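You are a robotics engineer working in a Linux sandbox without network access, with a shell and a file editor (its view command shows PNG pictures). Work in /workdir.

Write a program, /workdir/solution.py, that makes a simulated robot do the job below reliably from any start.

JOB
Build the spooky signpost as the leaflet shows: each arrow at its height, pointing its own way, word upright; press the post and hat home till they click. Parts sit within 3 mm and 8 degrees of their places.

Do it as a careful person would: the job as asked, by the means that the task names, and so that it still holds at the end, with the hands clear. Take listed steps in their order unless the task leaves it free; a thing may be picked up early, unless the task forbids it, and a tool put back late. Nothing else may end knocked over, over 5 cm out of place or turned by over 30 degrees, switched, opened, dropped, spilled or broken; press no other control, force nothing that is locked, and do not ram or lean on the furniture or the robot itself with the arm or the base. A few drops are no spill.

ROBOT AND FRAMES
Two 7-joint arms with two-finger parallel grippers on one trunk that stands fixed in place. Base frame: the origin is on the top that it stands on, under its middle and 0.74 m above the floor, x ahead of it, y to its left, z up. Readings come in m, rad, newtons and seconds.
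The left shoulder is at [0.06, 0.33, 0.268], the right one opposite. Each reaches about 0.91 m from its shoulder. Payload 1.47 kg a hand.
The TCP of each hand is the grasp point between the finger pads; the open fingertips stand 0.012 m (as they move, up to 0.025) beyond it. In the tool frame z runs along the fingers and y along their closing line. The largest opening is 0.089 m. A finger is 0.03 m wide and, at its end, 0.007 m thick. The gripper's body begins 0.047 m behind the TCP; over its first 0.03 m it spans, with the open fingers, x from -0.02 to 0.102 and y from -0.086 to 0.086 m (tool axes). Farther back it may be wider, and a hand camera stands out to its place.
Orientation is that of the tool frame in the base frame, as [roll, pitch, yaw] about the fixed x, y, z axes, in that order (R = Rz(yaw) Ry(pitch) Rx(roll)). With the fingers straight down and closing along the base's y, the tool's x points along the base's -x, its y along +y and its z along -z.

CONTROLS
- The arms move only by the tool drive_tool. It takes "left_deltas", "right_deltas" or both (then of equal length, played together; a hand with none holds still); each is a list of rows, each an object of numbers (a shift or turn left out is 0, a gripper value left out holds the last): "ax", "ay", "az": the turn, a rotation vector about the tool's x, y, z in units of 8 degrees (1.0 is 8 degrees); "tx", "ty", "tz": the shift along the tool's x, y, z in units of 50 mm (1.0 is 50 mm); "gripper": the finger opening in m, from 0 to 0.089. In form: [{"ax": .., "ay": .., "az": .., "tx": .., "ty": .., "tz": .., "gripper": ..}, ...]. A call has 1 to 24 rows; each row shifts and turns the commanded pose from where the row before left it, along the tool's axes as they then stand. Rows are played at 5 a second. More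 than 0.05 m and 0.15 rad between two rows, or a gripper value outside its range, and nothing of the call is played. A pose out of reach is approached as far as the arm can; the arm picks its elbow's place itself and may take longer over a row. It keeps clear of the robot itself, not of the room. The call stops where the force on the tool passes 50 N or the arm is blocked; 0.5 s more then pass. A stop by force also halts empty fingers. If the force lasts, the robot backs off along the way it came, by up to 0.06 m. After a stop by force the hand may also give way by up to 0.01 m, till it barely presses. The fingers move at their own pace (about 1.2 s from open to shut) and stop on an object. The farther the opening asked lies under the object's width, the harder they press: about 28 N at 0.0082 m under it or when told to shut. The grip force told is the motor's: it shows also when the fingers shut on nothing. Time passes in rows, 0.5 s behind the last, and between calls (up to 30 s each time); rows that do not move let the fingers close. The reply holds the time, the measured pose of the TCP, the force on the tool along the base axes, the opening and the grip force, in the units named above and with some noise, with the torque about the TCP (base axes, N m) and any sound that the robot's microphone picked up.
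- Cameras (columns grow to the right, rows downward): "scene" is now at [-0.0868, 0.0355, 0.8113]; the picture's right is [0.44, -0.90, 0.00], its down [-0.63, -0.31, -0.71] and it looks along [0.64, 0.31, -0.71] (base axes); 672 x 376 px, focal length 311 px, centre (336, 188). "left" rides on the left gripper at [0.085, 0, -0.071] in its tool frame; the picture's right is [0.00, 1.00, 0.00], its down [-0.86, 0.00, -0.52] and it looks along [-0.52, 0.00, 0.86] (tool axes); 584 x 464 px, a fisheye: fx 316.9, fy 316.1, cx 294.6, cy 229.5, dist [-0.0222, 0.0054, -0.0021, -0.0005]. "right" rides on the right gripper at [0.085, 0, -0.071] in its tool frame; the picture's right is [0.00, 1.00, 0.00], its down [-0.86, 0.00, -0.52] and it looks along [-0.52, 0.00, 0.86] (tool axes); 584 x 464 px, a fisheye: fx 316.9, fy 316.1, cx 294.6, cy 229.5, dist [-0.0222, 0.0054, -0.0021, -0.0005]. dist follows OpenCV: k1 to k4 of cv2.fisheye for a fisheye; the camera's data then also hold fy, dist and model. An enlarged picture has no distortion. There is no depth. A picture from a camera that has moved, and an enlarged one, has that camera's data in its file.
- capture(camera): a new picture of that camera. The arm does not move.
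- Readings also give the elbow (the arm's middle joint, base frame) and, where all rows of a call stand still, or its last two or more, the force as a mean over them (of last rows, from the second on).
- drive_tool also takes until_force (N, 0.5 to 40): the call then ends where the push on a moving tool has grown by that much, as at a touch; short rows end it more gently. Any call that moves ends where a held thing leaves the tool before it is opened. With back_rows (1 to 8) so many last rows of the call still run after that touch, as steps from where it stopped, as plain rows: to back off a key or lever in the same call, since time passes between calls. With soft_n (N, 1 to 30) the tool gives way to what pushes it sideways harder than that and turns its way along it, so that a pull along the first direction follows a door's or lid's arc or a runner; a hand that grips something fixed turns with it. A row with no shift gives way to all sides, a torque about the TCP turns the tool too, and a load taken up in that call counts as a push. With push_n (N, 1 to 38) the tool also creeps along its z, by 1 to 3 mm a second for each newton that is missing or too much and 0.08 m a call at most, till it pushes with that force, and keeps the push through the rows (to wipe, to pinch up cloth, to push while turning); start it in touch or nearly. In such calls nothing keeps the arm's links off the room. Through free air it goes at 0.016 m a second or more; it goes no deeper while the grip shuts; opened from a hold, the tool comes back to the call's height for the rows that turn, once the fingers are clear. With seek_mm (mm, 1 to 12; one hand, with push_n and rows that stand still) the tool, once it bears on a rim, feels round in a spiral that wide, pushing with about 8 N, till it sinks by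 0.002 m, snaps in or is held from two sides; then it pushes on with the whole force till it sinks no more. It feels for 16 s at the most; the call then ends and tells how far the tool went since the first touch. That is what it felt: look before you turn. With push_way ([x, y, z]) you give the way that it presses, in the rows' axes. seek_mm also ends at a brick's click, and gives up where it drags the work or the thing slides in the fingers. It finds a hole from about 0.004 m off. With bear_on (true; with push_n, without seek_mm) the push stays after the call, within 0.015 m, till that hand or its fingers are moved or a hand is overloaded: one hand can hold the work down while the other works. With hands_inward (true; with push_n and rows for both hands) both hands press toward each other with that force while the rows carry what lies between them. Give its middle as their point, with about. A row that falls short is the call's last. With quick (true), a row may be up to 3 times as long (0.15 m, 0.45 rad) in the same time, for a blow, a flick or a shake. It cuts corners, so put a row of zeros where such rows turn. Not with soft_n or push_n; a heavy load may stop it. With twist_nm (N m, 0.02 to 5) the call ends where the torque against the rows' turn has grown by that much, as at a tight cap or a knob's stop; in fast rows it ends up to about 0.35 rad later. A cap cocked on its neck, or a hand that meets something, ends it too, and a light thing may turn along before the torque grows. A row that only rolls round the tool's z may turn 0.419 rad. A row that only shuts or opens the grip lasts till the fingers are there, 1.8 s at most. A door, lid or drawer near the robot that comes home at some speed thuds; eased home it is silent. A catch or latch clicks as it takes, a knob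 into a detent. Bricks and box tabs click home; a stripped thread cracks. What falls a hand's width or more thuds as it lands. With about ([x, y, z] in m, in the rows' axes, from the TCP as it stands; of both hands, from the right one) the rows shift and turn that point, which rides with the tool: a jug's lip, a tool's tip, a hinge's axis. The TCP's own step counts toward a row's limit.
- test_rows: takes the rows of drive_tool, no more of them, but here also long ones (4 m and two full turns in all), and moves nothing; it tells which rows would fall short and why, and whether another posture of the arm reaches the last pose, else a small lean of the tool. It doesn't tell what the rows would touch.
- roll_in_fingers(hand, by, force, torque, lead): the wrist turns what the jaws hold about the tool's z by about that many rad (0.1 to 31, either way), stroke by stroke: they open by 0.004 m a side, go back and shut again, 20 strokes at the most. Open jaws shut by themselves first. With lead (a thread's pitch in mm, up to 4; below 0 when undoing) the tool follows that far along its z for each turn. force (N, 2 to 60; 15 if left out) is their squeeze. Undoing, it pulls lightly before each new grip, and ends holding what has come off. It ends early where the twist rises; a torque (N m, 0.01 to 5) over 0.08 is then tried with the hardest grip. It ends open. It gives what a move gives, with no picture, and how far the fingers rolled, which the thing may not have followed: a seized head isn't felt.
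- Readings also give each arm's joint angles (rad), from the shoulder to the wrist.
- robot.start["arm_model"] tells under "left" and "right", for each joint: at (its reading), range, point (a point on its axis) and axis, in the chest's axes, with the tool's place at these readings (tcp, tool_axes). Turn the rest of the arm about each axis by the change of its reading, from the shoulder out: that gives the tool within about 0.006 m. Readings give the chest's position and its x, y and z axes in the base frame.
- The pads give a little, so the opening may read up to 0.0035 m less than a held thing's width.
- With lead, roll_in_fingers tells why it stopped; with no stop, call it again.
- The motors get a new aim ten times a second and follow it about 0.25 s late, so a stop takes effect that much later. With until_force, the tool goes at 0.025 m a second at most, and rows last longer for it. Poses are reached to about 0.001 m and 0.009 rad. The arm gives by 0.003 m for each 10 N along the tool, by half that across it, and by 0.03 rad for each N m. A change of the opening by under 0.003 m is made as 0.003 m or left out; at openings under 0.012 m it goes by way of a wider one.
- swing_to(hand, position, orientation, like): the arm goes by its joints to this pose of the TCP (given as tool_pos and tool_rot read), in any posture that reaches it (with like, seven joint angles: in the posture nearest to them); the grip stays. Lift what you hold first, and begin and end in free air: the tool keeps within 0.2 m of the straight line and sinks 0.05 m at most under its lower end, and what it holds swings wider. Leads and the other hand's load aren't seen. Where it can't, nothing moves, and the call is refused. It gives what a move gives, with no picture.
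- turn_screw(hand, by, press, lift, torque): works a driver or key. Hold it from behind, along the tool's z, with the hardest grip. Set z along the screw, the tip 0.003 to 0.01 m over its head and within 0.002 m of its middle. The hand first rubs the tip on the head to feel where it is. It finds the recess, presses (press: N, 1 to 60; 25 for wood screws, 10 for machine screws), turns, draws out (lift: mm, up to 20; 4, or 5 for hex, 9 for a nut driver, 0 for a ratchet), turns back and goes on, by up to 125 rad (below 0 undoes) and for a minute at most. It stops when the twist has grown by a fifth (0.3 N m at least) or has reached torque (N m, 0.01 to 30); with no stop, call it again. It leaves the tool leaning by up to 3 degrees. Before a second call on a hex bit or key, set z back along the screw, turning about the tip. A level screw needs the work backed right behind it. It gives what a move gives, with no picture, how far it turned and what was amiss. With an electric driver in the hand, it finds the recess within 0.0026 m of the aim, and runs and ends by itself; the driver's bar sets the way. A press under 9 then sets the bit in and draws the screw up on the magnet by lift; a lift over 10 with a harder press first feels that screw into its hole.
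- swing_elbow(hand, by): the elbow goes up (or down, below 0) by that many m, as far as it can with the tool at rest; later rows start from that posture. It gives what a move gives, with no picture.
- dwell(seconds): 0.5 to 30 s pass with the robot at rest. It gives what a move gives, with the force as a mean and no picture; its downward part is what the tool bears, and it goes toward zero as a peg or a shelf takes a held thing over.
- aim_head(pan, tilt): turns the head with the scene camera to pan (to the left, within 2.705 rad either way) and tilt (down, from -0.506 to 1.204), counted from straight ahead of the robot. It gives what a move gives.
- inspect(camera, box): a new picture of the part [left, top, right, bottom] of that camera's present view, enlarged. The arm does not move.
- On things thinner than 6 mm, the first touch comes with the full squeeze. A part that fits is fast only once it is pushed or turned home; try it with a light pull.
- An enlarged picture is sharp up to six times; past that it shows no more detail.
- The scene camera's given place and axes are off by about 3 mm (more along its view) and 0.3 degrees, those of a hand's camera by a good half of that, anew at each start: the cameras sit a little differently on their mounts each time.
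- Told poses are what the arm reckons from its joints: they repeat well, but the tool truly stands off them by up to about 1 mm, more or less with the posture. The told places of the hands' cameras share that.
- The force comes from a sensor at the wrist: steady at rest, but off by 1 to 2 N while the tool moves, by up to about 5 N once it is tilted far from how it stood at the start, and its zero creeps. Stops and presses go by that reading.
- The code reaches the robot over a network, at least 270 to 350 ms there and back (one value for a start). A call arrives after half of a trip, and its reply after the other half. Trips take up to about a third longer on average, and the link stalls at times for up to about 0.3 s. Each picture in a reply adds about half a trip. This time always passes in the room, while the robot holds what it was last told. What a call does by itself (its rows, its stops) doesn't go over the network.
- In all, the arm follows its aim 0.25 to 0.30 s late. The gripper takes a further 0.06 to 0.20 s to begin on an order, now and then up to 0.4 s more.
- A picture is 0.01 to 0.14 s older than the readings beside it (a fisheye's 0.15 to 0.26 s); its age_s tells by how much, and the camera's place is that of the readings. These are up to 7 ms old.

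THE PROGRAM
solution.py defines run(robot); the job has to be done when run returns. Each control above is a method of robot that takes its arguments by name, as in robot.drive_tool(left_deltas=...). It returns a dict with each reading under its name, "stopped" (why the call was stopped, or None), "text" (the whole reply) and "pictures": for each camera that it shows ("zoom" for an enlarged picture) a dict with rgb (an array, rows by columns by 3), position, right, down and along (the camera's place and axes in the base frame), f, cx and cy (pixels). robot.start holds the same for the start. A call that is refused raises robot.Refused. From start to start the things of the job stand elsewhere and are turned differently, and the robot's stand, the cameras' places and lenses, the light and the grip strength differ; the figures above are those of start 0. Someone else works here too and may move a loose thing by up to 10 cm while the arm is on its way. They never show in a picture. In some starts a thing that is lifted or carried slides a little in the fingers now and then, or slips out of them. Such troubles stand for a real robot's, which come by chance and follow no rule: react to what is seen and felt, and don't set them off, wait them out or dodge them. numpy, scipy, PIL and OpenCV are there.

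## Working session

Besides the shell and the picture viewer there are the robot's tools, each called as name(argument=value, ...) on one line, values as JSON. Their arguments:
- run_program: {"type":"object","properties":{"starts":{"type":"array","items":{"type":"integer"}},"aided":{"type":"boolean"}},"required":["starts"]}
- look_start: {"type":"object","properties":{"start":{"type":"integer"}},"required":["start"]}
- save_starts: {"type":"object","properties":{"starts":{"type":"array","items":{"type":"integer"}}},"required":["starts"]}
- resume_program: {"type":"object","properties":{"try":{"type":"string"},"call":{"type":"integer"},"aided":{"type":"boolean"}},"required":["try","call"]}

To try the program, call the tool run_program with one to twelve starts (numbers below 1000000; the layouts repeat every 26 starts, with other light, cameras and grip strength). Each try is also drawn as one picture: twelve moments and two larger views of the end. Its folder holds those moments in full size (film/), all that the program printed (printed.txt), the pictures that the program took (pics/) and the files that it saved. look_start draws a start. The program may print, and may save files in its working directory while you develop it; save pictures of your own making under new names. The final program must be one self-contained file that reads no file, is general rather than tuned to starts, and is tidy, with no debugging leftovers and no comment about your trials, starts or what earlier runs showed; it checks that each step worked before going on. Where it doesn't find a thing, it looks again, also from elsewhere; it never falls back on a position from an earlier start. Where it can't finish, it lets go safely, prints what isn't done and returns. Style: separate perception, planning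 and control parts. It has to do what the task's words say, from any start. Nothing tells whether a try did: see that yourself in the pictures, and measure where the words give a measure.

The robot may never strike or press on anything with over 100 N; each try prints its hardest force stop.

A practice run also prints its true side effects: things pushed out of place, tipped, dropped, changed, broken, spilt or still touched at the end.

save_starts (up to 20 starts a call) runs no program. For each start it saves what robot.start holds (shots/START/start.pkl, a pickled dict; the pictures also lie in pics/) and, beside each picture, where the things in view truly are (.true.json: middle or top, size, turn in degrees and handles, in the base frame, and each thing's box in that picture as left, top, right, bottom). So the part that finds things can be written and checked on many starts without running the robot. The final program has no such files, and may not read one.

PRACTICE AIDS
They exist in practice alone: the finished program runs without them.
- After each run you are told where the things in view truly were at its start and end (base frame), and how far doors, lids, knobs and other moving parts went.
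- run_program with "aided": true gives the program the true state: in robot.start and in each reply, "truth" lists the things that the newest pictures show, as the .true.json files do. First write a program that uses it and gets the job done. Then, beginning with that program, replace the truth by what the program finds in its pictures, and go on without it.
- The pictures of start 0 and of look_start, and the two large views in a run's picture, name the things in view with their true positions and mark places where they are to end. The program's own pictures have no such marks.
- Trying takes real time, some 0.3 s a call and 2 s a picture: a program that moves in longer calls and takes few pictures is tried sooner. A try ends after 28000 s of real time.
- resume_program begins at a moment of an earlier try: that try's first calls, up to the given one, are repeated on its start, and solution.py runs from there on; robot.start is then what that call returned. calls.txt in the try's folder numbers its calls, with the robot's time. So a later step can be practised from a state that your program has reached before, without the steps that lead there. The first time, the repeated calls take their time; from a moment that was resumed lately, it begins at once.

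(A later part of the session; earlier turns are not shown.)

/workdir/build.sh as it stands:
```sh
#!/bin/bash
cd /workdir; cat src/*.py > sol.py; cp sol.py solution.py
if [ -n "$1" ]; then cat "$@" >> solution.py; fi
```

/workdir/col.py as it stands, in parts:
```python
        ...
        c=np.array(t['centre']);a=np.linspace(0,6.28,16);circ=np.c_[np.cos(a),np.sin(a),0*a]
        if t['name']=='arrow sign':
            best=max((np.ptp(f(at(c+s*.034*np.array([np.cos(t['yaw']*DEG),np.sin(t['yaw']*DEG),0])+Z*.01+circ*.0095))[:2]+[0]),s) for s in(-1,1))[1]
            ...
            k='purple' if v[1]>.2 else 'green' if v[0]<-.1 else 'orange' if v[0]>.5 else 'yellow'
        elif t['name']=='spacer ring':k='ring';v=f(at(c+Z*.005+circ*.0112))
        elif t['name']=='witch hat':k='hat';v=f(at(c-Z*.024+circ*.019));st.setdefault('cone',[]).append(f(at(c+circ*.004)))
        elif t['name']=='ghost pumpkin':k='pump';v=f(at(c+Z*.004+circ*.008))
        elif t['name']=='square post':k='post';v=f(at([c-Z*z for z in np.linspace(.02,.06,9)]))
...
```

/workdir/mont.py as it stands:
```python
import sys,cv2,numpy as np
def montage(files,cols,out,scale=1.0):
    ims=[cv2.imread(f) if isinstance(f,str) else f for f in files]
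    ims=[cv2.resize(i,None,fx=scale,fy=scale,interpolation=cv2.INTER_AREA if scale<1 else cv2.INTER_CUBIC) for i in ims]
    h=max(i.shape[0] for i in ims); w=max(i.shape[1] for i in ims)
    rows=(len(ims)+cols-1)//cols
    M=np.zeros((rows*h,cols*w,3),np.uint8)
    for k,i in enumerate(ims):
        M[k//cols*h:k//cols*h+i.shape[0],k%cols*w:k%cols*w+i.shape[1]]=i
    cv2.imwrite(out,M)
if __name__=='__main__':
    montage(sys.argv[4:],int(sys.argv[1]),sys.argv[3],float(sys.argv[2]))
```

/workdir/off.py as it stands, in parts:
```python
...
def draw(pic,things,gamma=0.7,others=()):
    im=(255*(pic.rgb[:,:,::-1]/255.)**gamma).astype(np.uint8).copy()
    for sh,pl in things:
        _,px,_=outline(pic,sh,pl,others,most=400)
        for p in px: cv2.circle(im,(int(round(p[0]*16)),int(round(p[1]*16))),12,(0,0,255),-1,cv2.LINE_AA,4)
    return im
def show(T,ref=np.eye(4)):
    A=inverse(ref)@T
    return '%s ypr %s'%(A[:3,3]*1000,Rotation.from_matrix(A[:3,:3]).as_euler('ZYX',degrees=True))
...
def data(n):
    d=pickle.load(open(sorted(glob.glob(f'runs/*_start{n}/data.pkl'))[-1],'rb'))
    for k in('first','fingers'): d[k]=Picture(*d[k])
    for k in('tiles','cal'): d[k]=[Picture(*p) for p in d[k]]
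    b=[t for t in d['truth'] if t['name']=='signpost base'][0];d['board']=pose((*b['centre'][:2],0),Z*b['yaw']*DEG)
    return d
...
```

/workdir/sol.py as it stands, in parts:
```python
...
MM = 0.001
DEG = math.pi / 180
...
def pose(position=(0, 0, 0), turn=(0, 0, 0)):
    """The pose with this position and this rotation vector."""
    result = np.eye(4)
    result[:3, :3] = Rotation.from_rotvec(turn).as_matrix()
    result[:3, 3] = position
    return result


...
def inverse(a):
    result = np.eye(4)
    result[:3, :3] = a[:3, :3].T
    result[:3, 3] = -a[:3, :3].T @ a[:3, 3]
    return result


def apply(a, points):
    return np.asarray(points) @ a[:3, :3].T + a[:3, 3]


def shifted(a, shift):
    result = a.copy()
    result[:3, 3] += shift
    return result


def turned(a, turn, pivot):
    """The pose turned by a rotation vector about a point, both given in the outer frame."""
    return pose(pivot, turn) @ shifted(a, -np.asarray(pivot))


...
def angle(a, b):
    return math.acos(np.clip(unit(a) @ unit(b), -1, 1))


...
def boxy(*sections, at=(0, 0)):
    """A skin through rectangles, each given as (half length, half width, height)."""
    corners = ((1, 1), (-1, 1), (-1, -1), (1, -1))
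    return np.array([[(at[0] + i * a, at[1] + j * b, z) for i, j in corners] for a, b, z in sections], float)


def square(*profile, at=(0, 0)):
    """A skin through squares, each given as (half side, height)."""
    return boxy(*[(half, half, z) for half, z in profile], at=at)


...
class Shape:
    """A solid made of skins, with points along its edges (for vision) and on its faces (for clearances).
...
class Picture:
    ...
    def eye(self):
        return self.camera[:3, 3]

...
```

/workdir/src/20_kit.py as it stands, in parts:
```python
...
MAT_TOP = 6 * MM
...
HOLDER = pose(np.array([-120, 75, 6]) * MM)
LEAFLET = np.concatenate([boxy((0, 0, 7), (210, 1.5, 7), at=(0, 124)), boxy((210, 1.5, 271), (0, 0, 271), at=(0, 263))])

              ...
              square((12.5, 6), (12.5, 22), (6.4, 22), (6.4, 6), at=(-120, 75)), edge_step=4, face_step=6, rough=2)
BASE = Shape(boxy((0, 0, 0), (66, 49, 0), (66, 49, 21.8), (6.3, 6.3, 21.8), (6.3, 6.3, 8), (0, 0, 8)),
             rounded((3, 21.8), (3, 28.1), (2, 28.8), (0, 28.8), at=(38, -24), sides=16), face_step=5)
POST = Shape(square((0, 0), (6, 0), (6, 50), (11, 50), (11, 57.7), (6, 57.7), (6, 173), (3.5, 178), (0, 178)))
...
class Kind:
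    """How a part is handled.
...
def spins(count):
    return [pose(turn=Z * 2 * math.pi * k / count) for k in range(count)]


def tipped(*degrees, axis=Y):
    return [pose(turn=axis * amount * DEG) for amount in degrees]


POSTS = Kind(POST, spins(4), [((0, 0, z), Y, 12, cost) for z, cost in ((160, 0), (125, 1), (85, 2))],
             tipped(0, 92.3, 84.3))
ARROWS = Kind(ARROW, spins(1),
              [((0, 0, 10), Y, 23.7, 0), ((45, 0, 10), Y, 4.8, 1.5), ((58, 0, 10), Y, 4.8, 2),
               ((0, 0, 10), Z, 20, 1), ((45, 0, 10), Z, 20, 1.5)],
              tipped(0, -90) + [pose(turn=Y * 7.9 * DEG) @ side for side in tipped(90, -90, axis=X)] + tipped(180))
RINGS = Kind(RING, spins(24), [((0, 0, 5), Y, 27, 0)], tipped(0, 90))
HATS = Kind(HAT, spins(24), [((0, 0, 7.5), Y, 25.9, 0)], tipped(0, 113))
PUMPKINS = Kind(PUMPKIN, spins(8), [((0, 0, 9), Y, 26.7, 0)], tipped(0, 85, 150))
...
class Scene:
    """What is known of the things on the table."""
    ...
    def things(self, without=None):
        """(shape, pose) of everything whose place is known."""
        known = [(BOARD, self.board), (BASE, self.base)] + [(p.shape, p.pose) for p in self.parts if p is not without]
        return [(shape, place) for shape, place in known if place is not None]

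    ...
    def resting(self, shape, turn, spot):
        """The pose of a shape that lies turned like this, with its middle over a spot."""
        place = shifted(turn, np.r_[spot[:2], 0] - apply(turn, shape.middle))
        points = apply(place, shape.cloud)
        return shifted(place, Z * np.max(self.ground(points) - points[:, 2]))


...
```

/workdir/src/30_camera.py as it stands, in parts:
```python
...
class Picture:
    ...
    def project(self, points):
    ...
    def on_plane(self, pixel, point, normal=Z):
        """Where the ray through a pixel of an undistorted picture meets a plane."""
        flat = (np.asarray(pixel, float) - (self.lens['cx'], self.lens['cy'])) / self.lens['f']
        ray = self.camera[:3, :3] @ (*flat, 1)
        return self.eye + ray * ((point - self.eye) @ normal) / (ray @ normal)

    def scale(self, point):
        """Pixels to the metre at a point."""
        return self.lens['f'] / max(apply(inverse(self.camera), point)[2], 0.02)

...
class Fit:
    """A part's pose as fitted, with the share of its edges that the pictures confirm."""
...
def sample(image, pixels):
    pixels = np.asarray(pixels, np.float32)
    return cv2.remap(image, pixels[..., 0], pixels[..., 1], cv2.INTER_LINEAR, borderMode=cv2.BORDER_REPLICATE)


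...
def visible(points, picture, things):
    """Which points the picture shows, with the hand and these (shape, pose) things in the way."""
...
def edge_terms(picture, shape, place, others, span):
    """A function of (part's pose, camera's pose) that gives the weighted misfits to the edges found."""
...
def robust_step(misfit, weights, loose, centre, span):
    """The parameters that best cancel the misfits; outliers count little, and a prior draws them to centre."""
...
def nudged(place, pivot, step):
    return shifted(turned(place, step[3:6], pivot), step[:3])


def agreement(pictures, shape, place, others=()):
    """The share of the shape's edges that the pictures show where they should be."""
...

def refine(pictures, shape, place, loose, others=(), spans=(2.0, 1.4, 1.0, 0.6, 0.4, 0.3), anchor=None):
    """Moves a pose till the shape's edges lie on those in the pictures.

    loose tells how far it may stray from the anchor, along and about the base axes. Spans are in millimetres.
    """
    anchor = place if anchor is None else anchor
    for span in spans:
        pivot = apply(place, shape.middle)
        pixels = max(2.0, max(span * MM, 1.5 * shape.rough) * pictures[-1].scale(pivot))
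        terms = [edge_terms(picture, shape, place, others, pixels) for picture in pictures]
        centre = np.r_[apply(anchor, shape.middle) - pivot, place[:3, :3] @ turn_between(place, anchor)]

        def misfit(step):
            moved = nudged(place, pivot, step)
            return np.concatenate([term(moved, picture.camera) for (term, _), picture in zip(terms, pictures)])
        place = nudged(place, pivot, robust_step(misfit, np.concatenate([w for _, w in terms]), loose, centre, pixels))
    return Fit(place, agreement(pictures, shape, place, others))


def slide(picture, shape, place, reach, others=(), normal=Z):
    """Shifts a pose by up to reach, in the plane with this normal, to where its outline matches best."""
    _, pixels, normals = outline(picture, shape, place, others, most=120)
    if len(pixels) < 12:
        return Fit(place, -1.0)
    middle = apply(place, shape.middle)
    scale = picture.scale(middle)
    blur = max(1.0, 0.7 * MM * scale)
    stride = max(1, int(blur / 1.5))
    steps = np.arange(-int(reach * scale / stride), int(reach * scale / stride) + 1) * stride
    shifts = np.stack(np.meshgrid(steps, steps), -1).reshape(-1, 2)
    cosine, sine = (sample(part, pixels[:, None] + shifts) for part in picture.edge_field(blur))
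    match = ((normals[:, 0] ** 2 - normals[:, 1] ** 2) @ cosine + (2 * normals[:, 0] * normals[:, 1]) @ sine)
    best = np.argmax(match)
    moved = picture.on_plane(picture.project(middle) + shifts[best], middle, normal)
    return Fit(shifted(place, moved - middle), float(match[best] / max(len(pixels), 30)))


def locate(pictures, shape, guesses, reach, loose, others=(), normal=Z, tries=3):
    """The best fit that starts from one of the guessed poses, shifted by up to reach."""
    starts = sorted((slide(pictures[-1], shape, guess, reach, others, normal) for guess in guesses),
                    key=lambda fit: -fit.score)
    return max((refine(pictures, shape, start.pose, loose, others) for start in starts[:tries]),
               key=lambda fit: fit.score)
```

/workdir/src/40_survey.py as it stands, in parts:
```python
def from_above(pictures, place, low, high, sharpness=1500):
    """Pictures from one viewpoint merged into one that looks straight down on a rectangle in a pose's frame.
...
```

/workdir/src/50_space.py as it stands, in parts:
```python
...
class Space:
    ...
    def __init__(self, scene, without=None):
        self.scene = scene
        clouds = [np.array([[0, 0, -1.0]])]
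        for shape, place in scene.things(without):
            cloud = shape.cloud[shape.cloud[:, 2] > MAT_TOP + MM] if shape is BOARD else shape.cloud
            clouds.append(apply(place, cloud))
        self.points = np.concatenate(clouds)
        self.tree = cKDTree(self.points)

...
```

View /workdir/v/a.png

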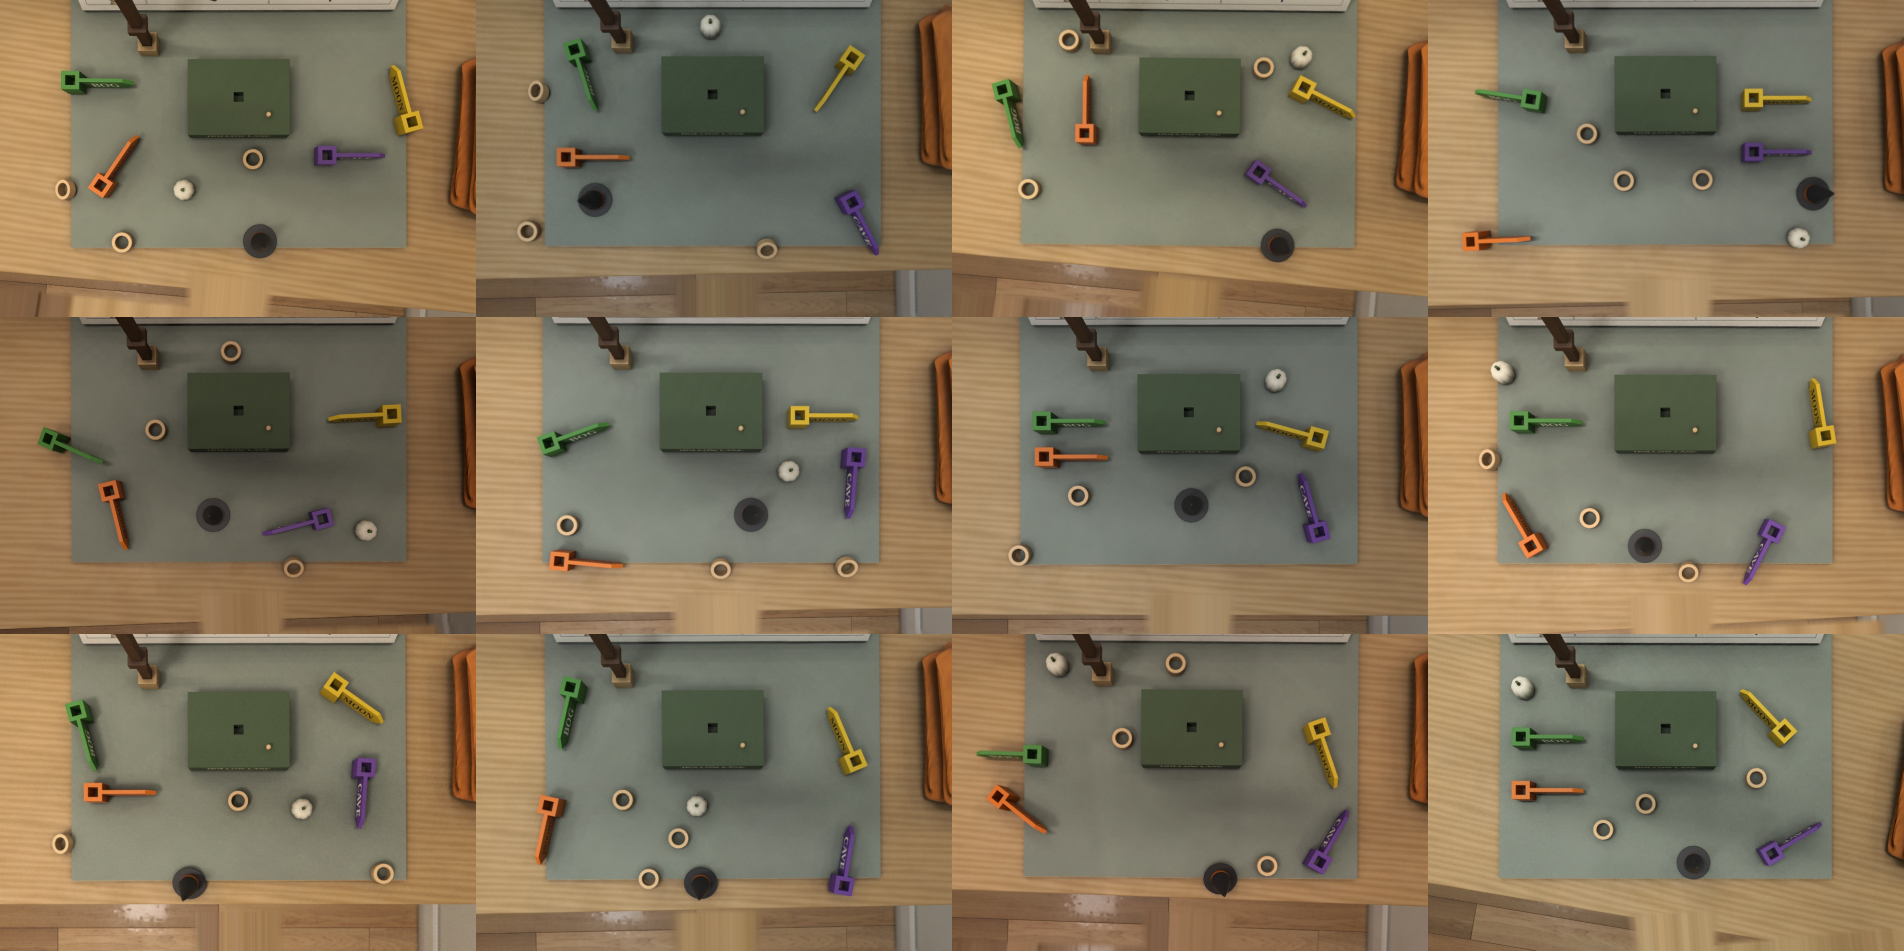

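```bash
cd /workdir && cat >> src/40_survey.py <<'E'


def silhouette(picture, things):
    """A mask of the pixels that these (shape, pose) things cover."""
    mask = np.zeros(picture.rgb.shape[:2], np.uint8)
    for shape, place in things:
        for quad in picture.project(apply(place, shape.quads)):
            cv2.fillConvexPoly(mask, np.round(quad.clip(-9999, 9999)).astype(np.int32), 1)
    return mask > 0


FLAT = np.array([0.01, 0.01, 1e-4, 1e-3, 1e-3, 0.2])
TILTED = np.array([0.01, 0.01, 0.003, 0.2, 0.2, 0.2])


def find_board(picture):
    """The mat with its leaflet, wherever it lies under the camera."""
    below = pose(picture.eye * (1, 1, 0))
    view = from_above([picture], below, (-0.5, -0.5), (0.5, 0.5), sharpness=600)
    starts = sorted((slide(view, BOARD, below @ pose(turn=Z * turn), 0.3) for turn in np.arange(0, 360, 4) * DEG),
                    key=lambda fit: -fit.score)
    return locate([view], BOARD, [start.pose for start in starts[:8]], 0.02, FLAT * (9, 9, 1, 1, 1, 1), tries=8)


def calibrate(pictures, base, others):
    """The error of the camera's mount and the base's pose that fit pictures of the base from several sides."""
    told, error = [picture.camera for picture in pictures], np.zeros(6)
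    loose = np.r_[[2 * MM] * 3, [0.2 * DEG] * 3, FLAT]
    for span in (4, 2.5, 1.5, 1, 0.6, 0.4, 0.3, 0.3):
        pixels = max(2.0, span * MM * pictures[0].scale(base[:3, 3]))
        terms = [edge_terms(picture, BASE, base, others, pixels) for picture in pictures]

        def misfit(step):
            mount, moved = pose(*(error + step[:6]).reshape(2, 3)), nudged(base, base[:3, 3], step[6:])
            return np.concatenate([term(moved, camera @ mount) for (term, _), camera in zip(terms, told)])
        step = robust_step(misfit, np.concatenate([w for _, w in terms]), loose, np.r_[-error, np.zeros(6)], pixels)
        error, base = error + step[:6], nudged(base, base[:3, 3], step[6:])
        for picture, camera in zip(pictures, told):
            picture.camera = camera @ pose(*error.reshape(2, 3))
    return pose(*error.reshape(2, 3)), Fit(base, min(agreement([picture], BASE, base, others) for picture in pictures))


# Logarithms of red over green and of blue over green, their leeway, and the least and most brightness; the mat is 0.
COLOURS = {'green': (-0.45, -0.55, 0.3, -1.4, 0.6), 'purple': (0.4, 0.7, 0.35, -1.4, 0.6),
           'orange': (0.65, -0.55, 0.26, -1.4, 0.6), 'yellow': (0.22, -1.05, 0.35, -1.4, 0.6),
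           'tan': (0.23, -0.2, 0.16, -0.8, 1.0), 'white': (0.09, -0.02, 0.1, 0.15, 1.2),
           'black': (0.06, 0.07, 0.13, -3.0, -0.5), 'brown': (0.34, -0.24, 0.16, -2.2, -0.45),
           'moss': (-0.11, -0.19, 0.1, -1.4, -0.1)}


class Survey:
    """A picture from above in which things are found by their colour and told by their edges."""

    def __init__(self, picture, scene):
        self.picture, self.scene = picture, scene
        self.scale = picture.scale(scene.board[:3, 3])
        tone = np.log(cv2.GaussianBlur(picture.rgb.astype(np.float32), (0, 0), 0.8) + 4)
        mat = apply(scene.board, np.stack(np.meshgrid(np.linspace(-0.22, 0.22, 40), np.linspace(-0.19, 0.11, 40), MAT_TOP),
                                          -1).reshape(-1, 3))
        tone -= np.median(sample(tone, picture.project(mat[visible(mat, picture, [])])[None])[0], 0)
        self.red, self.blue, self.brightness = tone[..., 0] - tone[..., 1], tone[..., 2] - tone[..., 1], tone.mean(2)

    def likeness(self, colour):
        red, blue, leeway, darkest, brightest = COLOURS[colour]
        near = np.exp(-(((self.red - red) ** 2 + (self.blue - blue) ** 2) / leeway ** 2) ** 2)
        return (near * (self.brightness > darkest) * (self.brightness < brightest)).astype(np.float32)

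    def seeds(self, colour, size, count, known):
        """The middles and the long axes, if any, of the likeliest patches of a colour that no known thing covers."""
        covered = silhouette(self.picture, [thing for thing in known if thing[0] is not BOARD] +
                             [(BOARD_FITTINGS, self.scene.board)])
        weight = self.likeness(colour) * (cv2.dilate(covered.astype(np.uint8), np.ones((5, 5))) == 0)
        if colour == 'tan':
            wall = cv2.getStructuringElement(cv2.MORPH_ELLIPSE, (int(8 * MM * self.scale) | 1,) * 2)
            weight *= np.clip(2.5 * cv2.morphologyEx(self.brightness, cv2.MORPH_TOPHAT, wall) - 0.2, 0, 1)
        _, patches = cv2.connectedComponents((cv2.GaussianBlur(weight, (0, 0), 1.5 * MM * self.scale) > 0.2).astype(np.uint8))
        heap = cv2.GaussianBlur(weight, (0, 0), size * self.scale / 3)
        for _ in range(count):
            _, height, _, peak = cv2.minMaxLoc(heap)
            if height < 0.03:
                return
            pixels = np.argwhere(patches > 0)[:, ::-1]
            nearest = pixels[np.argmin(np.linalg.norm(pixels - peak, axis=1))] if len(pixels) else peak
            pixels = np.argwhere(patches == patches[nearest[1], nearest[0]])[:, ::-1]
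            yield np.array(peak, float), pixels
            cv2.circle(heap, peak, int(size * self.scale * 0.9), 0, -1)

    def guesses(self, kind, peak, pixels):
        """Resting poses that could give this patch."""
        for rest in kind.rests:
            extent = np.ptp(apply(rest, kind.shape.cloud), axis=0)
            level = Z * (MAT_TOP + extent[2] / 2)
            spot, turns = self.picture.on_plane(peak, level), np.arange(0, 360, 20) * DEG
            if extent[0] > 2 * extent[1]:
                middle, sides, slope = cv2.minAreaRect(pixels.astype(np.float32))
                slope = slope * DEG + (sides[1] > sides[0]) * math.pi / 2
                spot = self.picture.on_plane(middle, level)
                way = self.picture.on_plane(np.add(middle, (math.cos(slope), math.sin(slope))), level) - spot
                turns = math.atan2(way[1], way[0]) + np.add.outer((0, 180), np.arange(-12, 13, 4)).ravel() * DEG
            elif rest[2, 2] > 0.99 and len(kind.spins) > 2:
                turns = np.arange(0, 360 / len(kind.spins), 15) * DEG
            for turn in turns:
                yield self.scene.resting(kind.shape, pose(turn=Z * turn) @ rest, spot)

    def find(self, kind, colour, known, count=1):
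        """Fits of up to so many things of a kind and colour, apart from the known things."""
        size, likeness, fits = min(np.median(kind.shape.high - kind.shape.low), 0.06), self.likeness(colour), []
        for peak, pixels in self.seeds(colour, size, count + 4, known):
            fit = locate([self.picture], kind.shape, list(self.guesses(kind, peak, pixels)), 10 * MM, TILTED, known,
                         tries=4, tilts=True)
            covered = silhouette(self.picture, [(kind.shape, fit.pose)])
            fit.score *= min(1, 2.5 * likeness[covered].sum() / max(covered.sum(), 1))
            if fit.score > 0.4:
                fits.append(fit)
                known = [*known, (kind.shape, fit.pose)]
            if sum(fit.score > 0.65 for fit in fits) == count:
                break
        fits.sort(key=lambda fit: -fit.score)
        middles = [apply(fit.pose, kind.shape.middle) for fit in fits]
        return [fit for k, fit in enumerate(fits)
                if all(np.linalg.norm(middles[k] - other) > size / 2 for other in middles[:k])][:count]
E
python3 - <<'E'
s=open('src/30_camera.py').read()
s=s.replace("blur = max(1.0, 0.7 * MM * scale)","blur = max(1.0, 2.3 * shape.rough * scale)")
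s=s.replace("stride = max(1, int(blur / 1.5))","stride = max(1, round(blur))")
s=s.replace("max(2.0, max(span * MM, 1.5 * shape.rough) * pictures[-1].scale(pivot))","max(2.0, span * shape.rough * pictures[-1].scale(pivot))")
s=s.replace("spans=(2.0, 1.4, 1.0, 0.6, 0.4, 0.3)","spans=(7, 5, 3.5, 2.2, 1.5, 1.5)").replace("Spans are in millimetres.","Spans count in the shape's roughness.")
s=s[:s.index("def locate(")]+'''def locate(pictures, shape, guesses, reach, loose, others=(), normal=Z, tries=3, tilts=False):
    """The best fit that starts from one of the guessed poses, shifted by up to reach and, if asked, tilted."""
    def best_of(places, reach):
        starts = sorted((slide(pictures[-1], shape, place, reach, others, normal) for place in places),
                        key=lambda fit: -fit.score)
        return max((refine(pictures, shape, start.pose, loose, others) for start in starts[:tries]),
                   key=lambda fit: fit.score)

    best = best_of(guesses, reach)
    if tilts and 0.2 < best.score < 0.8:
        steep = min(20 * DEG, 14 * MM / (shape.high - shape.low).max())
        leaning = [turned(best.pose, amount * np.array([math.cos(way), math.sin(way), 0]), apply(best.pose, shape.middle))
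                   for amount in (steep / 2, steep) for way in np.arange(8) * 45 * DEG]
        best = max(best, best_of(leaning, 4 * MM), key=lambda fit: fit.score)
    return best
'''
open('src/30_camera.py','w').write(s)
s=open('src/20_kit.py').read()
s=s[:s.index("LEAFLET =")]+'''FITTINGS = (np.concatenate([boxy((0, 0, 7), (210, 1.5, 7), at=(0, 124)), boxy((210, 1.5, 271), (0, 0, 271), at=(0, 263))]),
            square((12.5, 6), (12.5, 22), (6.4, 22), (6.4, 6), at=(-120, 75)))

BOARD_FITTINGS = Shape(*FITTINGS, edge_step=50, face_step=6)
BOARD = Shape(boxy((0, 0, 0), (230, 260, 0), (230, 260, 6), (0, 0, 6), at=(0, 60)), *FITTINGS,
              edge_step=4, face_step=50, rough=2)
'''+s[s.index("BASE = Shape"):]
s=s.replace("[(BOARD, self.board), (BASE, self.base)]","[(BOARD_FITTINGS, self.board), (BASE, self.base)]")
s=s.replace("POSTS = Kind(","BASES = Kind(BASE, spins(1), [], tipped(0))\nPOSTS = Kind(")
open('src/20_kit.py','w').write(s)
s=open('src/40_survey.py').read()
s=s.replace('''        covered = silhouette(self.picture, [thing for thing in known if thing[0] is not BOARD] +
                             [(BOARD_FITTINGS, self.scene.board)])
''','''        covered = silhouette(self.picture, known)
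''')
open('src/40_survey.py','w').write(s)
s=open('src/50_space.py').read()
s=s.replace('''        clouds = [np.array([[0, 0, -1.0]])]
        for shape, place in scene.things(without):
            cloud = shape.cloud[shape.cloud[:, 2] > MAT_TOP + MM] if shape is BOARD else shape.cloud
            clouds.append(apply(place, cloud))
        self.points = np.concatenate(clouds)
''','''        self.points = np.concatenate([[-Z]] + [apply(place, shape.cloud) for shape, place in scene.things(without)])
''')
open('src/50_space.py','w').write(s)
E
./build.sh; cat > t_survey.py <<'E'
from off import *
import time,sys
S=[int(a) for a in sys.argv[1:]] or [26,27,28,29,30,31,32,33,42,43,48,50]
ims=[]
for n in S:
    d=data(n);t0=time.time();sc=Scene()
    fb=find_board(d['first']);sc.board=fb.pose;t1=time.time()
    sv=Survey(from_above([d['first']],sc.board,(-.33,-.27),(.33,.14)),sc)
    fs=sv.find(BASES,'moss',sc.things());t2=time.time()
    base=sc.resting(BASE,pose(turn=Z*math.atan2(fs[0].pose[1,0],fs[0].pose[0,0])),apply(fs[0].pose,BASE.middle))
    err,fc=calibrate(d['cal'],base,[(POST,sc.board@HOLDER)]);sc.base=fc.pose;t3=time.time()
    print(n,'board',show(fb.pose,d['board'])[:60],round(fb.score,2),'base',round(fs[0].score,2),show(fc.pose,d['board'])[:50],round(fc.score,2),'err',show(err))
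    for p in d['tiles']:p.camera=p.camera@err
    m=from_above(d['tiles'],sc.board,(-.33,-.27),(.33,.14));sv=Survey(m,sc);th=[];o=''
    sc.post.pose=sc.board@HOLDER
    for kind,col,cnt,nm in [(ARROWS,c,1,'arrow sign') for c in('green','purple','orange','yellow')]+[(HATS,'black',1,'witch hat'),(PUMPKINS,'white',1,'ghost pumpkin'),(RINGS,'tan',3,'spacer ring')]:
        fs=sv.find(kind,col,sc.things()+th,cnt)
        if len(fs)<cnt:o+=' MISSING '+col
        for f in fs:
            c=apply(f.pose,kind.shape.middle);t=min((t for t in d['truth'] if t['name']==nm),key=lambda t:np.linalg.norm(c-t['centre']))
            o+=' %s %.2f e%.1f t%d/%d'%(col[:3],f.score,np.linalg.norm(c-t['centre'])*1000,angle(f.pose[:3,2],Z)/DEG,t['tilt']);th.append((kind.shape,f.pose))
    print('   ',o,'| %.1f %.1f %.1f %.1f'%(t1-t0,t2-t1,t3-t2,time.time()-t3))
    ims.append(draw(m,th,1))
montage(ims,4,'v/a.png',.48)
E
python3 t_survey.py
```

```text
Traceback (most recent call last):
  File "/workdir/t_survey.py", line 10, in <module>
    base=sc.resting(BASE,pose(turn=Z*math.atan2(fs[0].pose[1,0],fs[0].pose[0,0])),apply(fs[0].pose,BASE.middle))
                                                ~~^^^
IndexError: list index out of range
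```

```bash
cd /workdir && cat > /tmp/t.py <<'E'
import sys;sys.path.insert(0,'/workdir')
from off import *
ims=[]
for n in (26,27,30):
    d=data(n);fb=find_board(d['first']);print(show(fb.pose,d['board']),fb.score)
    v=from_above([d['first']],pose(d['first'].eye*(1,1,0)),(-.5,-.5),(.5,.5),600)
    print(agreement([v],BOARD,d['board']),slide(v,BOARD,d['board'],.01).score,slide(v,BOARD,fb.pose,.01).score)
    ims.append(draw(v,[(BOARD,fb.pose),(BASE,d['board'])]))
montage(ims,3,'v/a.png',1)
E
python3 /tmp/t.py
```

```text
[ 4.5  -1.84  0.02] ypr [ 0.22 -0.   -0.01] 0.791490143726991
0.3299134482150389 0.23502086855668872 0.2577840156869814
[0.24 0.66 0.02] ypr [ 0.07  0.   -0.01] 0.844767001989366
0.8345776106667601 0.2433189368846541 0.23979760882164525
[ 1.69  2.14 -0.01] ypr [0.16 0.01 0.  ] 0.8427769539074359
0.6336181069391528 0.20999627499371676 0.2203111137586445
```

View /workdir/v/a.png

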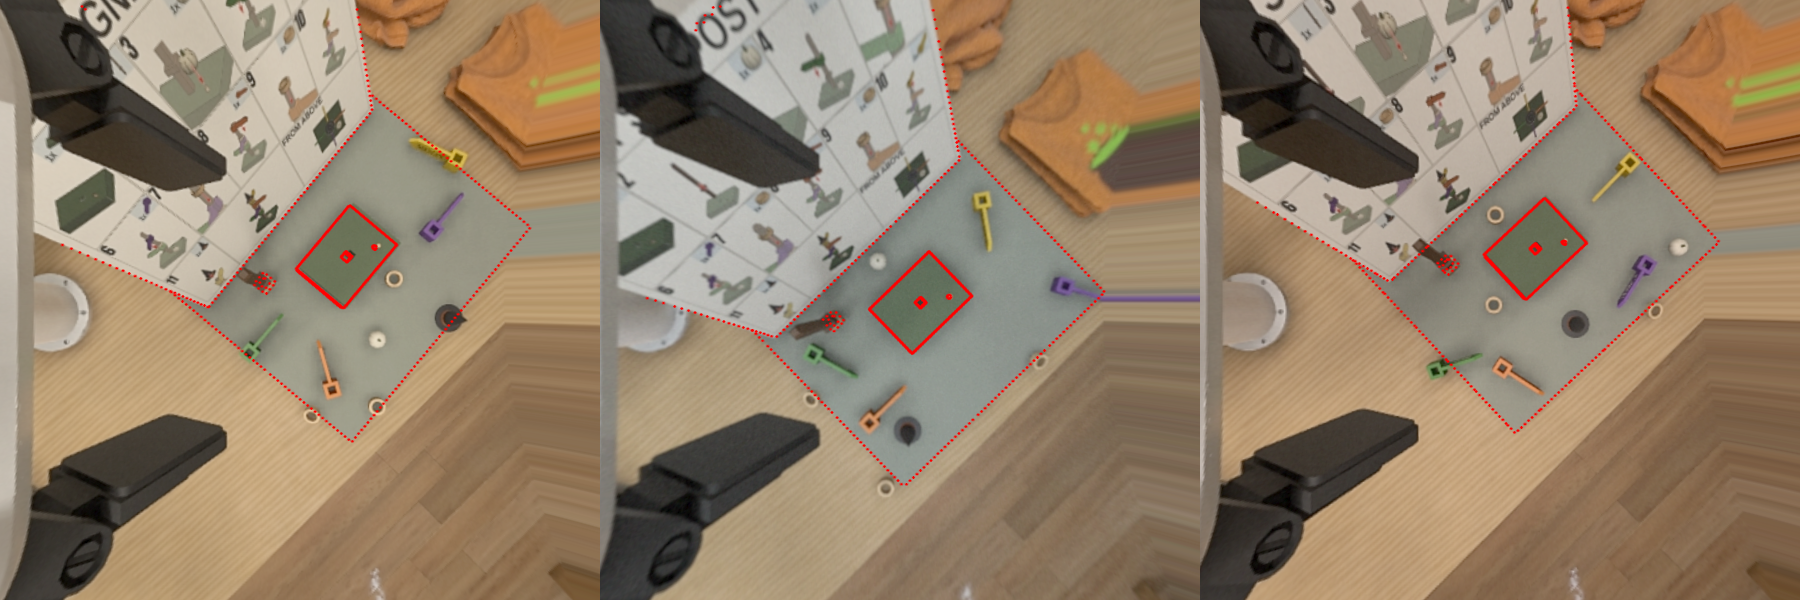

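```bash
cd /workdir && sed -i 's/if extent\[0\] > 2 \* extent\[1\]:/if extent[0] > 0.08:/' src/40_survey.py && ./build.sh && sed -i "s/sv=Survey(from_above(\[d\['first'\]\],sc.board,(-.33,-.27),(.33,.14)),sc)/sv=Survey(from_above([d['first']],sc.board,(-.33,-.27),(.33,.14),800),sc)/" t_survey.py && python3 t_survey.py
```

```text
26 board [ 4.5  -1.84  0.02] ypr [ 0.22 -0.   -0.01] 0.79 base 0.91 [ 1.17 -0.3   6.03] ypr [ 0.14 -0.19 -0.01] 0.88 err [-0.72  1.54  2.48] ypr [-0.02  0.04 -0.16]
     gre 0.92 e2.3 t1/0 pur 0.93 e1.2 t7/0 ora 0.51 e105.7 t13/0 yel 0.94 e1.4 t178/0 bla 0.84 e3.2 t0/0 whi 0.87 e4.1 t1/0 tan 1.00 e2.8 t7/0 tan 0.84 e2.0 t2/0 tan 0.46 e14.9 t83/21 | 4.4 0.2 0.2 10.8
27 board [0.24 0.66 0.02] ypr [ 0.07  0.   -0.01] 0.84 base 0.8 [-1.1   0.03  6.05] ypr [ 0.02 -0.08  0.08] 0.8 err [-0.12  0.19  2.24] ypr [-0.01  0.01  0.06]
     gre 0.84 e1.5 t178/0 pur 0.80 e1.3 t179/0 MISSING orange yel 0.85 e1.5 t6/0 bla 0.88 e2.6 t0/0 whi 0.65 e4.7 t2/0 tan 0.89 e1.5 t1/0 tan 0.71 e3.7 t17/26 tan 0.65 e8.4 t86/20 | 4.4 0.2 0.2 11.2
28 board [ 1.55 -1.07 -0.03] ypr [-0.75  0.01  0.01] 0.75 base 0.88 [0.19 0.24 5.98] ypr [-0.67 -0.07  0.08] 0.76 err [-1.2   0.9  -0.49] ypr [-0.03 -0.06 -0.19]
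     gre 0.84 e2.9 t174/5 pur 0.83 e1.3 t179/0 MISSING orange yel 0.88 e2.0 t1/0 bla 0.85 e1.0 t1/0 whi 0.62 e7.1 t1/0 tan 0.89 e2.2 t0/0 tan 0.88 e1.9 t1/0 tan 0.86 e2.1 t2/0 | 4.6 0.1 0.2 9.2
29 board [ 1.99  0.75 -0.01] ypr [0.2  0.01 0.  ] 0.83 base 0.9 [0.68 1.02 6.  ] ypr [ 0.16  0.   -0.04] 0.79 err [ 0.03 -1.09  0.44] ypr [-0.06 -0.16 -0.2 ]
     gre 0.83 e1.1 t179/0 pur 0.88 e2.6 t7/0 MISSING orange yel 0.86 e1.8 t177/0 bla 0.78 e1.3 t0/0 whi 0.75 e6.6 t2/0 tan 1.00 e3.5 t7/0 tan 1.00 e3.7 t8/0 tan 0.84 e1.1 t5/0 | 4.4 0.2 0.2 7.8
30 board [ 1.69  2.14 -0.01] ypr [0.16 0.01 0.  ] 0.84 base 0.92 [ 0.84 -0.99  6.01] ypr [ 0.17 -0.13  0.2 ] 0.8 err [ 0.97 -0.74  0.79] ypr [-0.04 -0.12  0.09]
     gre 0.84 e1.8 t169/10 pur 0.94 e2.2 t5/0 MISSING orange yel 0.88 e2.3 t177/0 bla 0.96 e5.2 t0/0 whi 0.87 e8.7 t1/0 tan 0.92 e2.1 t3/0 tan 0.91 e1.0 t1/0 tan 0.87 e3.2 t19/19 | 4.1 0.2 0.2 7.6
31 board [-2.3  -0.36  0.01] ypr [-0.08 -0.   -0.  ] 0.83 base 0.9 [-0.82 -0.38  6.05] ypr [-0.06 -0.09  0.09] 0.79 err [-1.83 -0.85  2.12] ypr [ 0.   -0.03  0.19]
     gre 0.85 e2.0 t0/0 pur 0.89 e2.8 t179/0 MISSING orange yel 0.86 e3.7 t177/0 bla 0.91 e4.3 t0/0 whi 0.87 e3.4 t3/0 tan 0.90 e2.3 t20/21 tan 0.87 e2.3 t1/0 tan 0.82 e2.6 t18/19 | 4.6 0.2 0.3 7.9
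32 board [ 0.43 -1.57  0.02] ypr [ 0.18 -0.01 -0.01] 0.73 base 0.91 [-0.58 -0.69  6.06] ypr [0.14 0.04 0.08] 0.67 err [-0.57 -0.44  4.28] ypr [-0.02 -0.04 -0.07]
     gre 0.89 e1.6 t1/0 pur 0.87 e1.8 t179/0 MISSING orange yel 0.87 e1.4 t179/0 bla 0.91 e3.9 t0/0 whi 0.77 e5.6 t2/0 tan 0.99 e3.3 t12/0 tan 0.86 e0.9 t1/0 tan 0.81 e1.7 t0/0 | 4.8 0.2 0.2 7.6
33 board [ 1.36  0.66 -0.  ] ypr [-0.09  0.01  0.  ] 0.83 base 0.91 [-1.04 -0.25  6.01] ypr [-0.01 -0.07  0.05] 0.82 err [1.38 0.44 1.18] ypr [-0.05 -0.03 -0.06]
     gre 0.89 e2.5 t178/0 pur 0.88 e1.3 t2/0 MISSING orange yel 0.84 e1.7 t0/0 bla 0.89 e4.4 t0/0 whi 0.82 e4.8 t1/0 tan 0.97 e5.6 t13/0 tan 0.81 e1.8 t16/15 tan 0.71 e8.0 t80/16 | 4.4 0.1 0.2 7.9
42 board [ 4.   -1.7  -0.01] ypr [ 0.13  0.01 -0.  ] 0.77 base 0.74 [ 1.59 -0.14  6.01] ypr [ 0.14 -0.18  0.07] 0.56 err [-0.6   0.81  0.26] ypr [-0.01  0.01 -0.05]
     gre 0.89 e2.2 t179/0 pur 0.84 e1.8 t179/0 MISSING orange yel 0.95 e2.2 t179/0 bla 0.78 e5.6 t12/13 whi 0.90 e4.0 t3/0 tan 1.00 e2.5 t5/0 tan 0.84 e4.1 t0/0 tan 0.78 e1.3 t16/16 | 4.5 0.2 0.2 8.5
43 board [ 0.82  0.26 -0.02] ypr [0.3 0.  0. ] 0.73 base 0.92 [-0.18 -0.1   6.  ] ypr [ 0.3  -0.06  0.13] 0.81 err [-0.13 -0.25 -0.13] ypr [-0.02 -0.07 -0.01]
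     gre 0.90 e1.6 t179/0 pur 0.90 e1.8 t176/0 MISSING orange yel 0.96 e0.9 t1/0 bla 0.82 e2.4 t10/12 whi 0.91 e4.2 t1/0 tan 1.00 e2.7 t6/0 tan 0.97 e7.4 t18/0 tan 0.81 e2.0 t2/0 | 4.3 0.1 0.2 7.9
48 board [ 3.6   1.39 -0.02] ypr [-0.45 -0.    0.01] 0.68 base 0.86 [1.36 0.1  5.98] ypr [-0.47 -0.16  0.08] 0.68 err [ 1.21 -2.19 -1.93] ypr [-0.04 -0.09 -0.19]
     gre 0.83 e2.3 t179/0 pur 0.88 e1.7 t179/0 MISSING orange yel 0.88 e1.8 t178/0 bla 0.85 e1.7 t14/15 whi 0.86 e4.4 t1/0 tan 0.97 e6.8 t16/0 tan 0.91 e2.0 t1/0 tan 0.81 e1.8 t2/0 | 4.6 0.1 0.2 8.6
50 board [ 2.49 -0.37 -0.03] ypr [-0.04 -0.    0.01] 0.68 base 0.95 [1.24 1.17 5.95] ypr [-0.04 -0.03 -0.14] 0.87 err [-0.16 -0.14 -2.35] ypr [-0.05 -0.12 -0.16]
     gre 0.79 e3.8 t174/0 pur 0.84 e2.8 t0/0 ora 0.84 e2.2 t173/0 yel 0.98 e1.6 t1/0 bla 0.95 e4.6 t0/0 whi 0.78 e5.5 t1/0 tan 1.00 e2.9 t6/0 tan 0.99 e3.0 t11/0 tan 0.89 e2.6 t2/0 | 4.2 0.1 0.2 8.0
```

```bash
cd /workdir && python3 - <<'E'
s=open('src/40_survey.py').read()
a=s.index("    def seeds(");b=s.index("    def guesses(")
s=s[:a]+'''    def seeds(self, colour, shape, known):
        """The peaks and pixels of the likeliest patches of a colour that no known thing covers."""
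        sizes = np.sort(shape.high - shape.low) * self.scale
        covered = cv2.dilate(silhouette(self.picture, known).astype(np.uint8), np.ones((5, 5))) > 0
        weight = self.likeness(colour) * ~covered
        if colour == 'tan':
            wall = cv2.getStructuringElement(cv2.MORPH_ELLIPSE, (int(8 * MM * self.scale) | 1,) * 2)
            weight *= np.clip(2.5 * cv2.morphologyEx(self.brightness, cv2.MORPH_TOPHAT, wall) - 0.2, 0, 1)
        smooth = cv2.GaussianBlur(weight, (0, 0), 1.5 * MM * self.scale)
        _, patches, facts, _ = cv2.connectedComponentsWithStats((smooth > 0.2).astype(np.uint8))
        weight *= (patches > 0) & (facts[patches, cv2.CC_STAT_AREA] < 2.5 * sizes[1] * sizes[2])
        heap = cv2.GaussianBlur(weight, (0, 0), sizes[1] / 3)
        while heap.max() > 0.03:
            peak = cv2.minMaxLoc(heap)[3]
            pixels = np.argwhere(weight > 0)
            nearest = pixels[np.argmin(np.linalg.norm(pixels - peak[::-1], axis=1))]
            yield np.array(peak, float), np.argwhere(patches == patches[tuple(nearest)])[:, ::-1]
            cv2.circle(heap, peak, int(0.9 * sizes[1]), 0, -1)

'''+s[b:s.index("    def find(")]+'''    def find(self, kind, colour, known, count=1):
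        """Fits of up to so many things of a kind and colour, apart from the known things."""
        shape, likeness, fits = kind.shape, self.likeness(colour), []
        for peak, pixels in itertools.islice(self.seeds(colour, shape, known), count + 4):
            fit = locate([self.picture], shape, list(self.guesses(kind, peak, pixels)), 10 * MM, LYING, known, tries=4)
            covered = silhouette(self.picture, [(shape, fit.pose)])
            fit.score *= min(1, 2.5 * likeness[covered].sum() / max(covered.sum(), 1))
            if fit.score > 0.4:
                fits.append(fit)
            if len(distinct([fit for fit in fits if fit.score > 0.65], shape)) == count:
                break
        return distinct(fits, shape)[:count]


def distinct(fits, shape):
    """The fits, best first, without those that lie where a better one does."""
    kept = []
    for fit in sorted(fits, key=lambda fit: -fit.score):
        if all(np.linalg.norm(apply(fit.pose - other.pose, shape.middle)) > 15 * MM for other in kept):
            kept.append(fit)
    return kept
'''
s=s.replace("TILTED = np.array([0.01, 0.01, 0.003, 0.2, 0.2, 0.2])","LYING = np.array([0.01, 0.01, 2e-4, 0.03, 0.03, 0.2])\nFREE = np.array([0.01, 0.01, 0.003, 0.2, 0.2, 0.2])")
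open('src/40_survey.py','w').write(s)
E
./build.sh; cat > /tmp/t.py <<'E'
import sys;sys.path.insert(0,'/workdir')
from off import *
ims=[]
pad=Shape(boxy((0,0,-10),(16,3.75,-10),(16,3.75,10),(13,3.75,13),(0,0,13),at=(0,48.25)),boxy((0,0,-10),(16,3.75,-10),(16,3.75,10),(13,3.75,13),(0,0,13),at=(0,-48.25)),edge_step=.4)
for n in [26,27,28,29,30,31,32,33,42,43,48,50]:
    d=data(n);base=shifted(d['board'],Z*.006)
    err,fc=calibrate(d['cal'],base,[(POST,d['board']@HOLDER)])
    p=d['fingers'];p.camera=inverse(p.tool)@p.camera@err;p.tool=None
    f=locate([p],pad,[np.eye(4)],.004,[.003]*3+[1e-5]*3)
    print(n,show(f.pose)[:22],round(f.score,2),'err',show(err),[round(agreement([q],BASE,fc.pose),2) for q in d['cal']])
    ims.append(draw(p,[(pad,f.pose)],.5)[200:520])
montage(ims[:6],3,'v/a.png',1)
E
python3 /tmp/t.py;  python3 t_survey.py | grep -v board
```

```text
26 [ 0.85  0.24 -2.52] yp 0.42 err [-0.72  1.54  2.48] ypr [-0.02  0.04 -0.15] [0.92, 0.88, 0.88, 0.95]
27 [ 2.13 -1.17 -2.52] yp 0.4 err [-0.12  0.19  2.24] ypr [-0.01  0.01  0.06] [0.8, 0.83, 0.83, 0.93]
28 [-0.25  0.89 -1.37] yp 0.3 err [-1.2   0.9  -0.49] ypr [-0.03 -0.06 -0.19] [0.76, 0.85, 0.9, 0.94]
29 [ 1.96  0.55 -2.07] yp 0.4 err [ 0.03 -1.09  0.44] ypr [-0.06 -0.16 -0.2 ] [0.95, 0.79, 0.84, 0.94]
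30 [ 0.66 -0.23 -2.22] yp 0.41 err [ 0.97 -0.74  0.79] ypr [-0.04 -0.12  0.09] [0.91, 0.84, 0.8, 0.95]
31 [ 3.01 -0.73 -2.24] yp 0.4 err [-1.83 -0.85  2.12] ypr [ 0.   -0.03  0.19] [0.79, 0.87, 0.83, 0.96]
32 [ 1.33 -0.72 -3.02] yp 0.41 err [-0.57 -0.44  4.28] ypr [-0.02 -0.04 -0.07] [0.93, 0.77, 0.87, 0.67]
33 [ 0.83 -2.15 -0.99] yp 0.33 err [1.37 0.43 1.18] ypr [-0.05 -0.03 -0.06] [0.91, 0.82, 0.84, 0.95]
42 [-0.42 -0.12 -0.89] yp 0.33 err [-0.6   0.81  0.26] ypr [-0.01  0.01 -0.05] [0.56, 0.87, 0.91, 0.95]
43 [ 1.74 -0.71 -2.34] yp 0.41 err [-0.13 -0.25 -0.13] ypr [-0.02 -0.07 -0.01] [0.81, 0.85, 0.87, 0.81]
48 [ 0.78  1.1  -1.9 ] yp 0.41 err [ 1.21 -2.19 -1.93] ypr [-0.04 -0.09 -0.19] [0.85, 0.81, 0.68, 0.92]
50 [ 1.86  1.27 -1.97] yp 0.41 err [-0.16 -0.14 -2.35] ypr [-0.05 -0.12 -0.16] [0.94, 0.94, 0.87, 0.95]
     gre 0.89 e1.4 t1/0 pur 0.80 e1.0 t179/0 ora 0.85 e1.3 t179/0 yel 0.94 e1.3 t178/0 bla 0.84 e1.2 t0/0 whi 0.76 e2.1 t0/0 tan 0.87 e1.3 t1/0 tan 0.83 e2.1 t1/0 tan 0.46 e2.6 t0/21 | 4.5 0.2 0.2 6.1
     gre 0.83 e1.3 t179/0 pur 0.79 e0.9 t179/0 ora 0.72 e1.1 t179/0 yel 0.78 e0.7 t179/0 bla 0.89 e0.9 t0/0 whi 0.61 e1.3 t0/0 tan 0.89 e1.7 t0/0 tan 0.61 e11.1 t91/20 tan 0.53 e1.5 t0/26 | 4.5 0.2 0.2 7.6
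     gre 0.77 e3.9 t176/5 pur 0.84 e0.4 t179/0 ora 0.84 e2.1 t0/0 yel 0.88 e2.0 t0/0 bla 0.86 e0.2 t0/0 whi 0.56 e2.8 t0/0 tan 0.89 e2.1 t0/0 tan 0.88 e1.9 t1/0 tan 0.85 e2.0 t1/0 | 4.7 0.2 0.2 5.8
     gre 0.83 e0.9 t179/0 pur 0.76 e1.4 t179/0 ora 0.71 e4.1 t178/10 yel 0.87 e1.7 t178/0 bla 0.77 e1.3 t0/0 whi 0.62 e1.6 t0/0 tan 0.91 e1.5 t1/0 tan 0.83 e1.3 t0/0 tan 0.76 e1.3 t0/0 | 4.3 0.2 0.2 6.0
     gre 0.71 e4.9 t2/10 pur 0.85 e1.7 t0/0 MISSING orange yel 0.87 e0.9 t178/0 bla 0.92 e1.3 t0/0 whi 0.67 e1.8 t0/0 tan 0.92 e0.9 t0/0 tan 0.92 e1.8 t2/0 tan 0.56 e3.7 t0/19 | 4.2 0.1 0.2 7.8
     gre 0.85 e2.0 t0/0 pur 0.88 e2.1 t179/0 MISSING orange yel 0.87 e2.3 t178/0 bla 0.89 e2.0 t0/0 whi 0.84 e2.1 t1/0 tan 0.87 e2.5 t1/0 tan 0.60 e3.8 t0/19 tan 0.51 e38.6 t89/19 | 4.3 0.1 0.2 8.3
     gre 0.87 e0.4 t1/0 pur 0.87 e1.6 t179/0 ora 0.78 e0.5 t0/0 yel 0.87 e1.4 t179/0 bla 0.88 e1.7 t0/0 whi 0.66 e1.0 t0/0 tan 0.87 e0.8 t1/0 tan 0.82 e0.2 t0/0 tan 0.74 e0.8 t0/0 | 4.6 0.2 0.2 4.9
     gre 0.88 e2.4 t1/0 pur 0.86 e1.4 t179/0 ora 0.88 e1.5 t0/0 yel 0.83 e2.0 t0/0 bla 0.85 e2.0 t0/0 whi 0.79 e2.8 t0/0 tan 0.76 e1.6 t1/0 tan 0.65 e4.1 t1/15 tan 0.50 e4.2 t0/16 | 4.3 0.2 0.2 6.0
     gre 0.89 e1.5 t179/0 pur 0.84 e1.9 t179/0 ora 0.75 e1.4 t0/0 yel 0.95 e2.3 t179/0 bla 0.57 e5.1 t0/13 whi 0.86 e1.5 t1/0 tan 0.99 e1.7 t2/0 tan 0.83 e2.1 t0/0 tan 0.48 e3.0 t0/16 | 4.3 0.2 0.2 7.7
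     gre 0.90 e1.6 t0/0 pur 0.88 e1.1 t179/0 ora 0.95 e0.6 t0/0 yel 0.96 e0.9 t0/0 bla 0.67 e5.2 t0/12 whi 0.83 e1.3 t0/0 tan 0.92 e0.7 t1/0 tan 0.82 e1.0 t1/0 tan 0.73 e1.1 t0/0 | 4.7 0.2 0.2 4.9
     gre 0.83 e2.3 t179/0 pur 0.87 e1.3 t179/0 MISSING orange yel 0.88 e2.0 t179/0 bla 0.66 e5.7 t0/15 whi 0.81 e2.3 t0/0 tan 0.91 e2.0 t1/0 tan 0.80 e1.7 t1/0 tan 0.79 e1.9 t1/0 | 4.2 0.2 0.2 7.4
     gre 0.76 e1.5 t179/0 pur 0.84 e2.8 t0/0 ora 0.76 e2.3 t0/0 yel 0.97 e1.7 t0/0 bla 0.95 e2.8 t0/0 whi 0.75 e1.5 t0/0 tan 0.97 e1.7 t2/0 tan 0.89 e2.4 t1/0 tan 0.75 e2.2 t1/0 | 4.6 0.2 0.2 6.8
```

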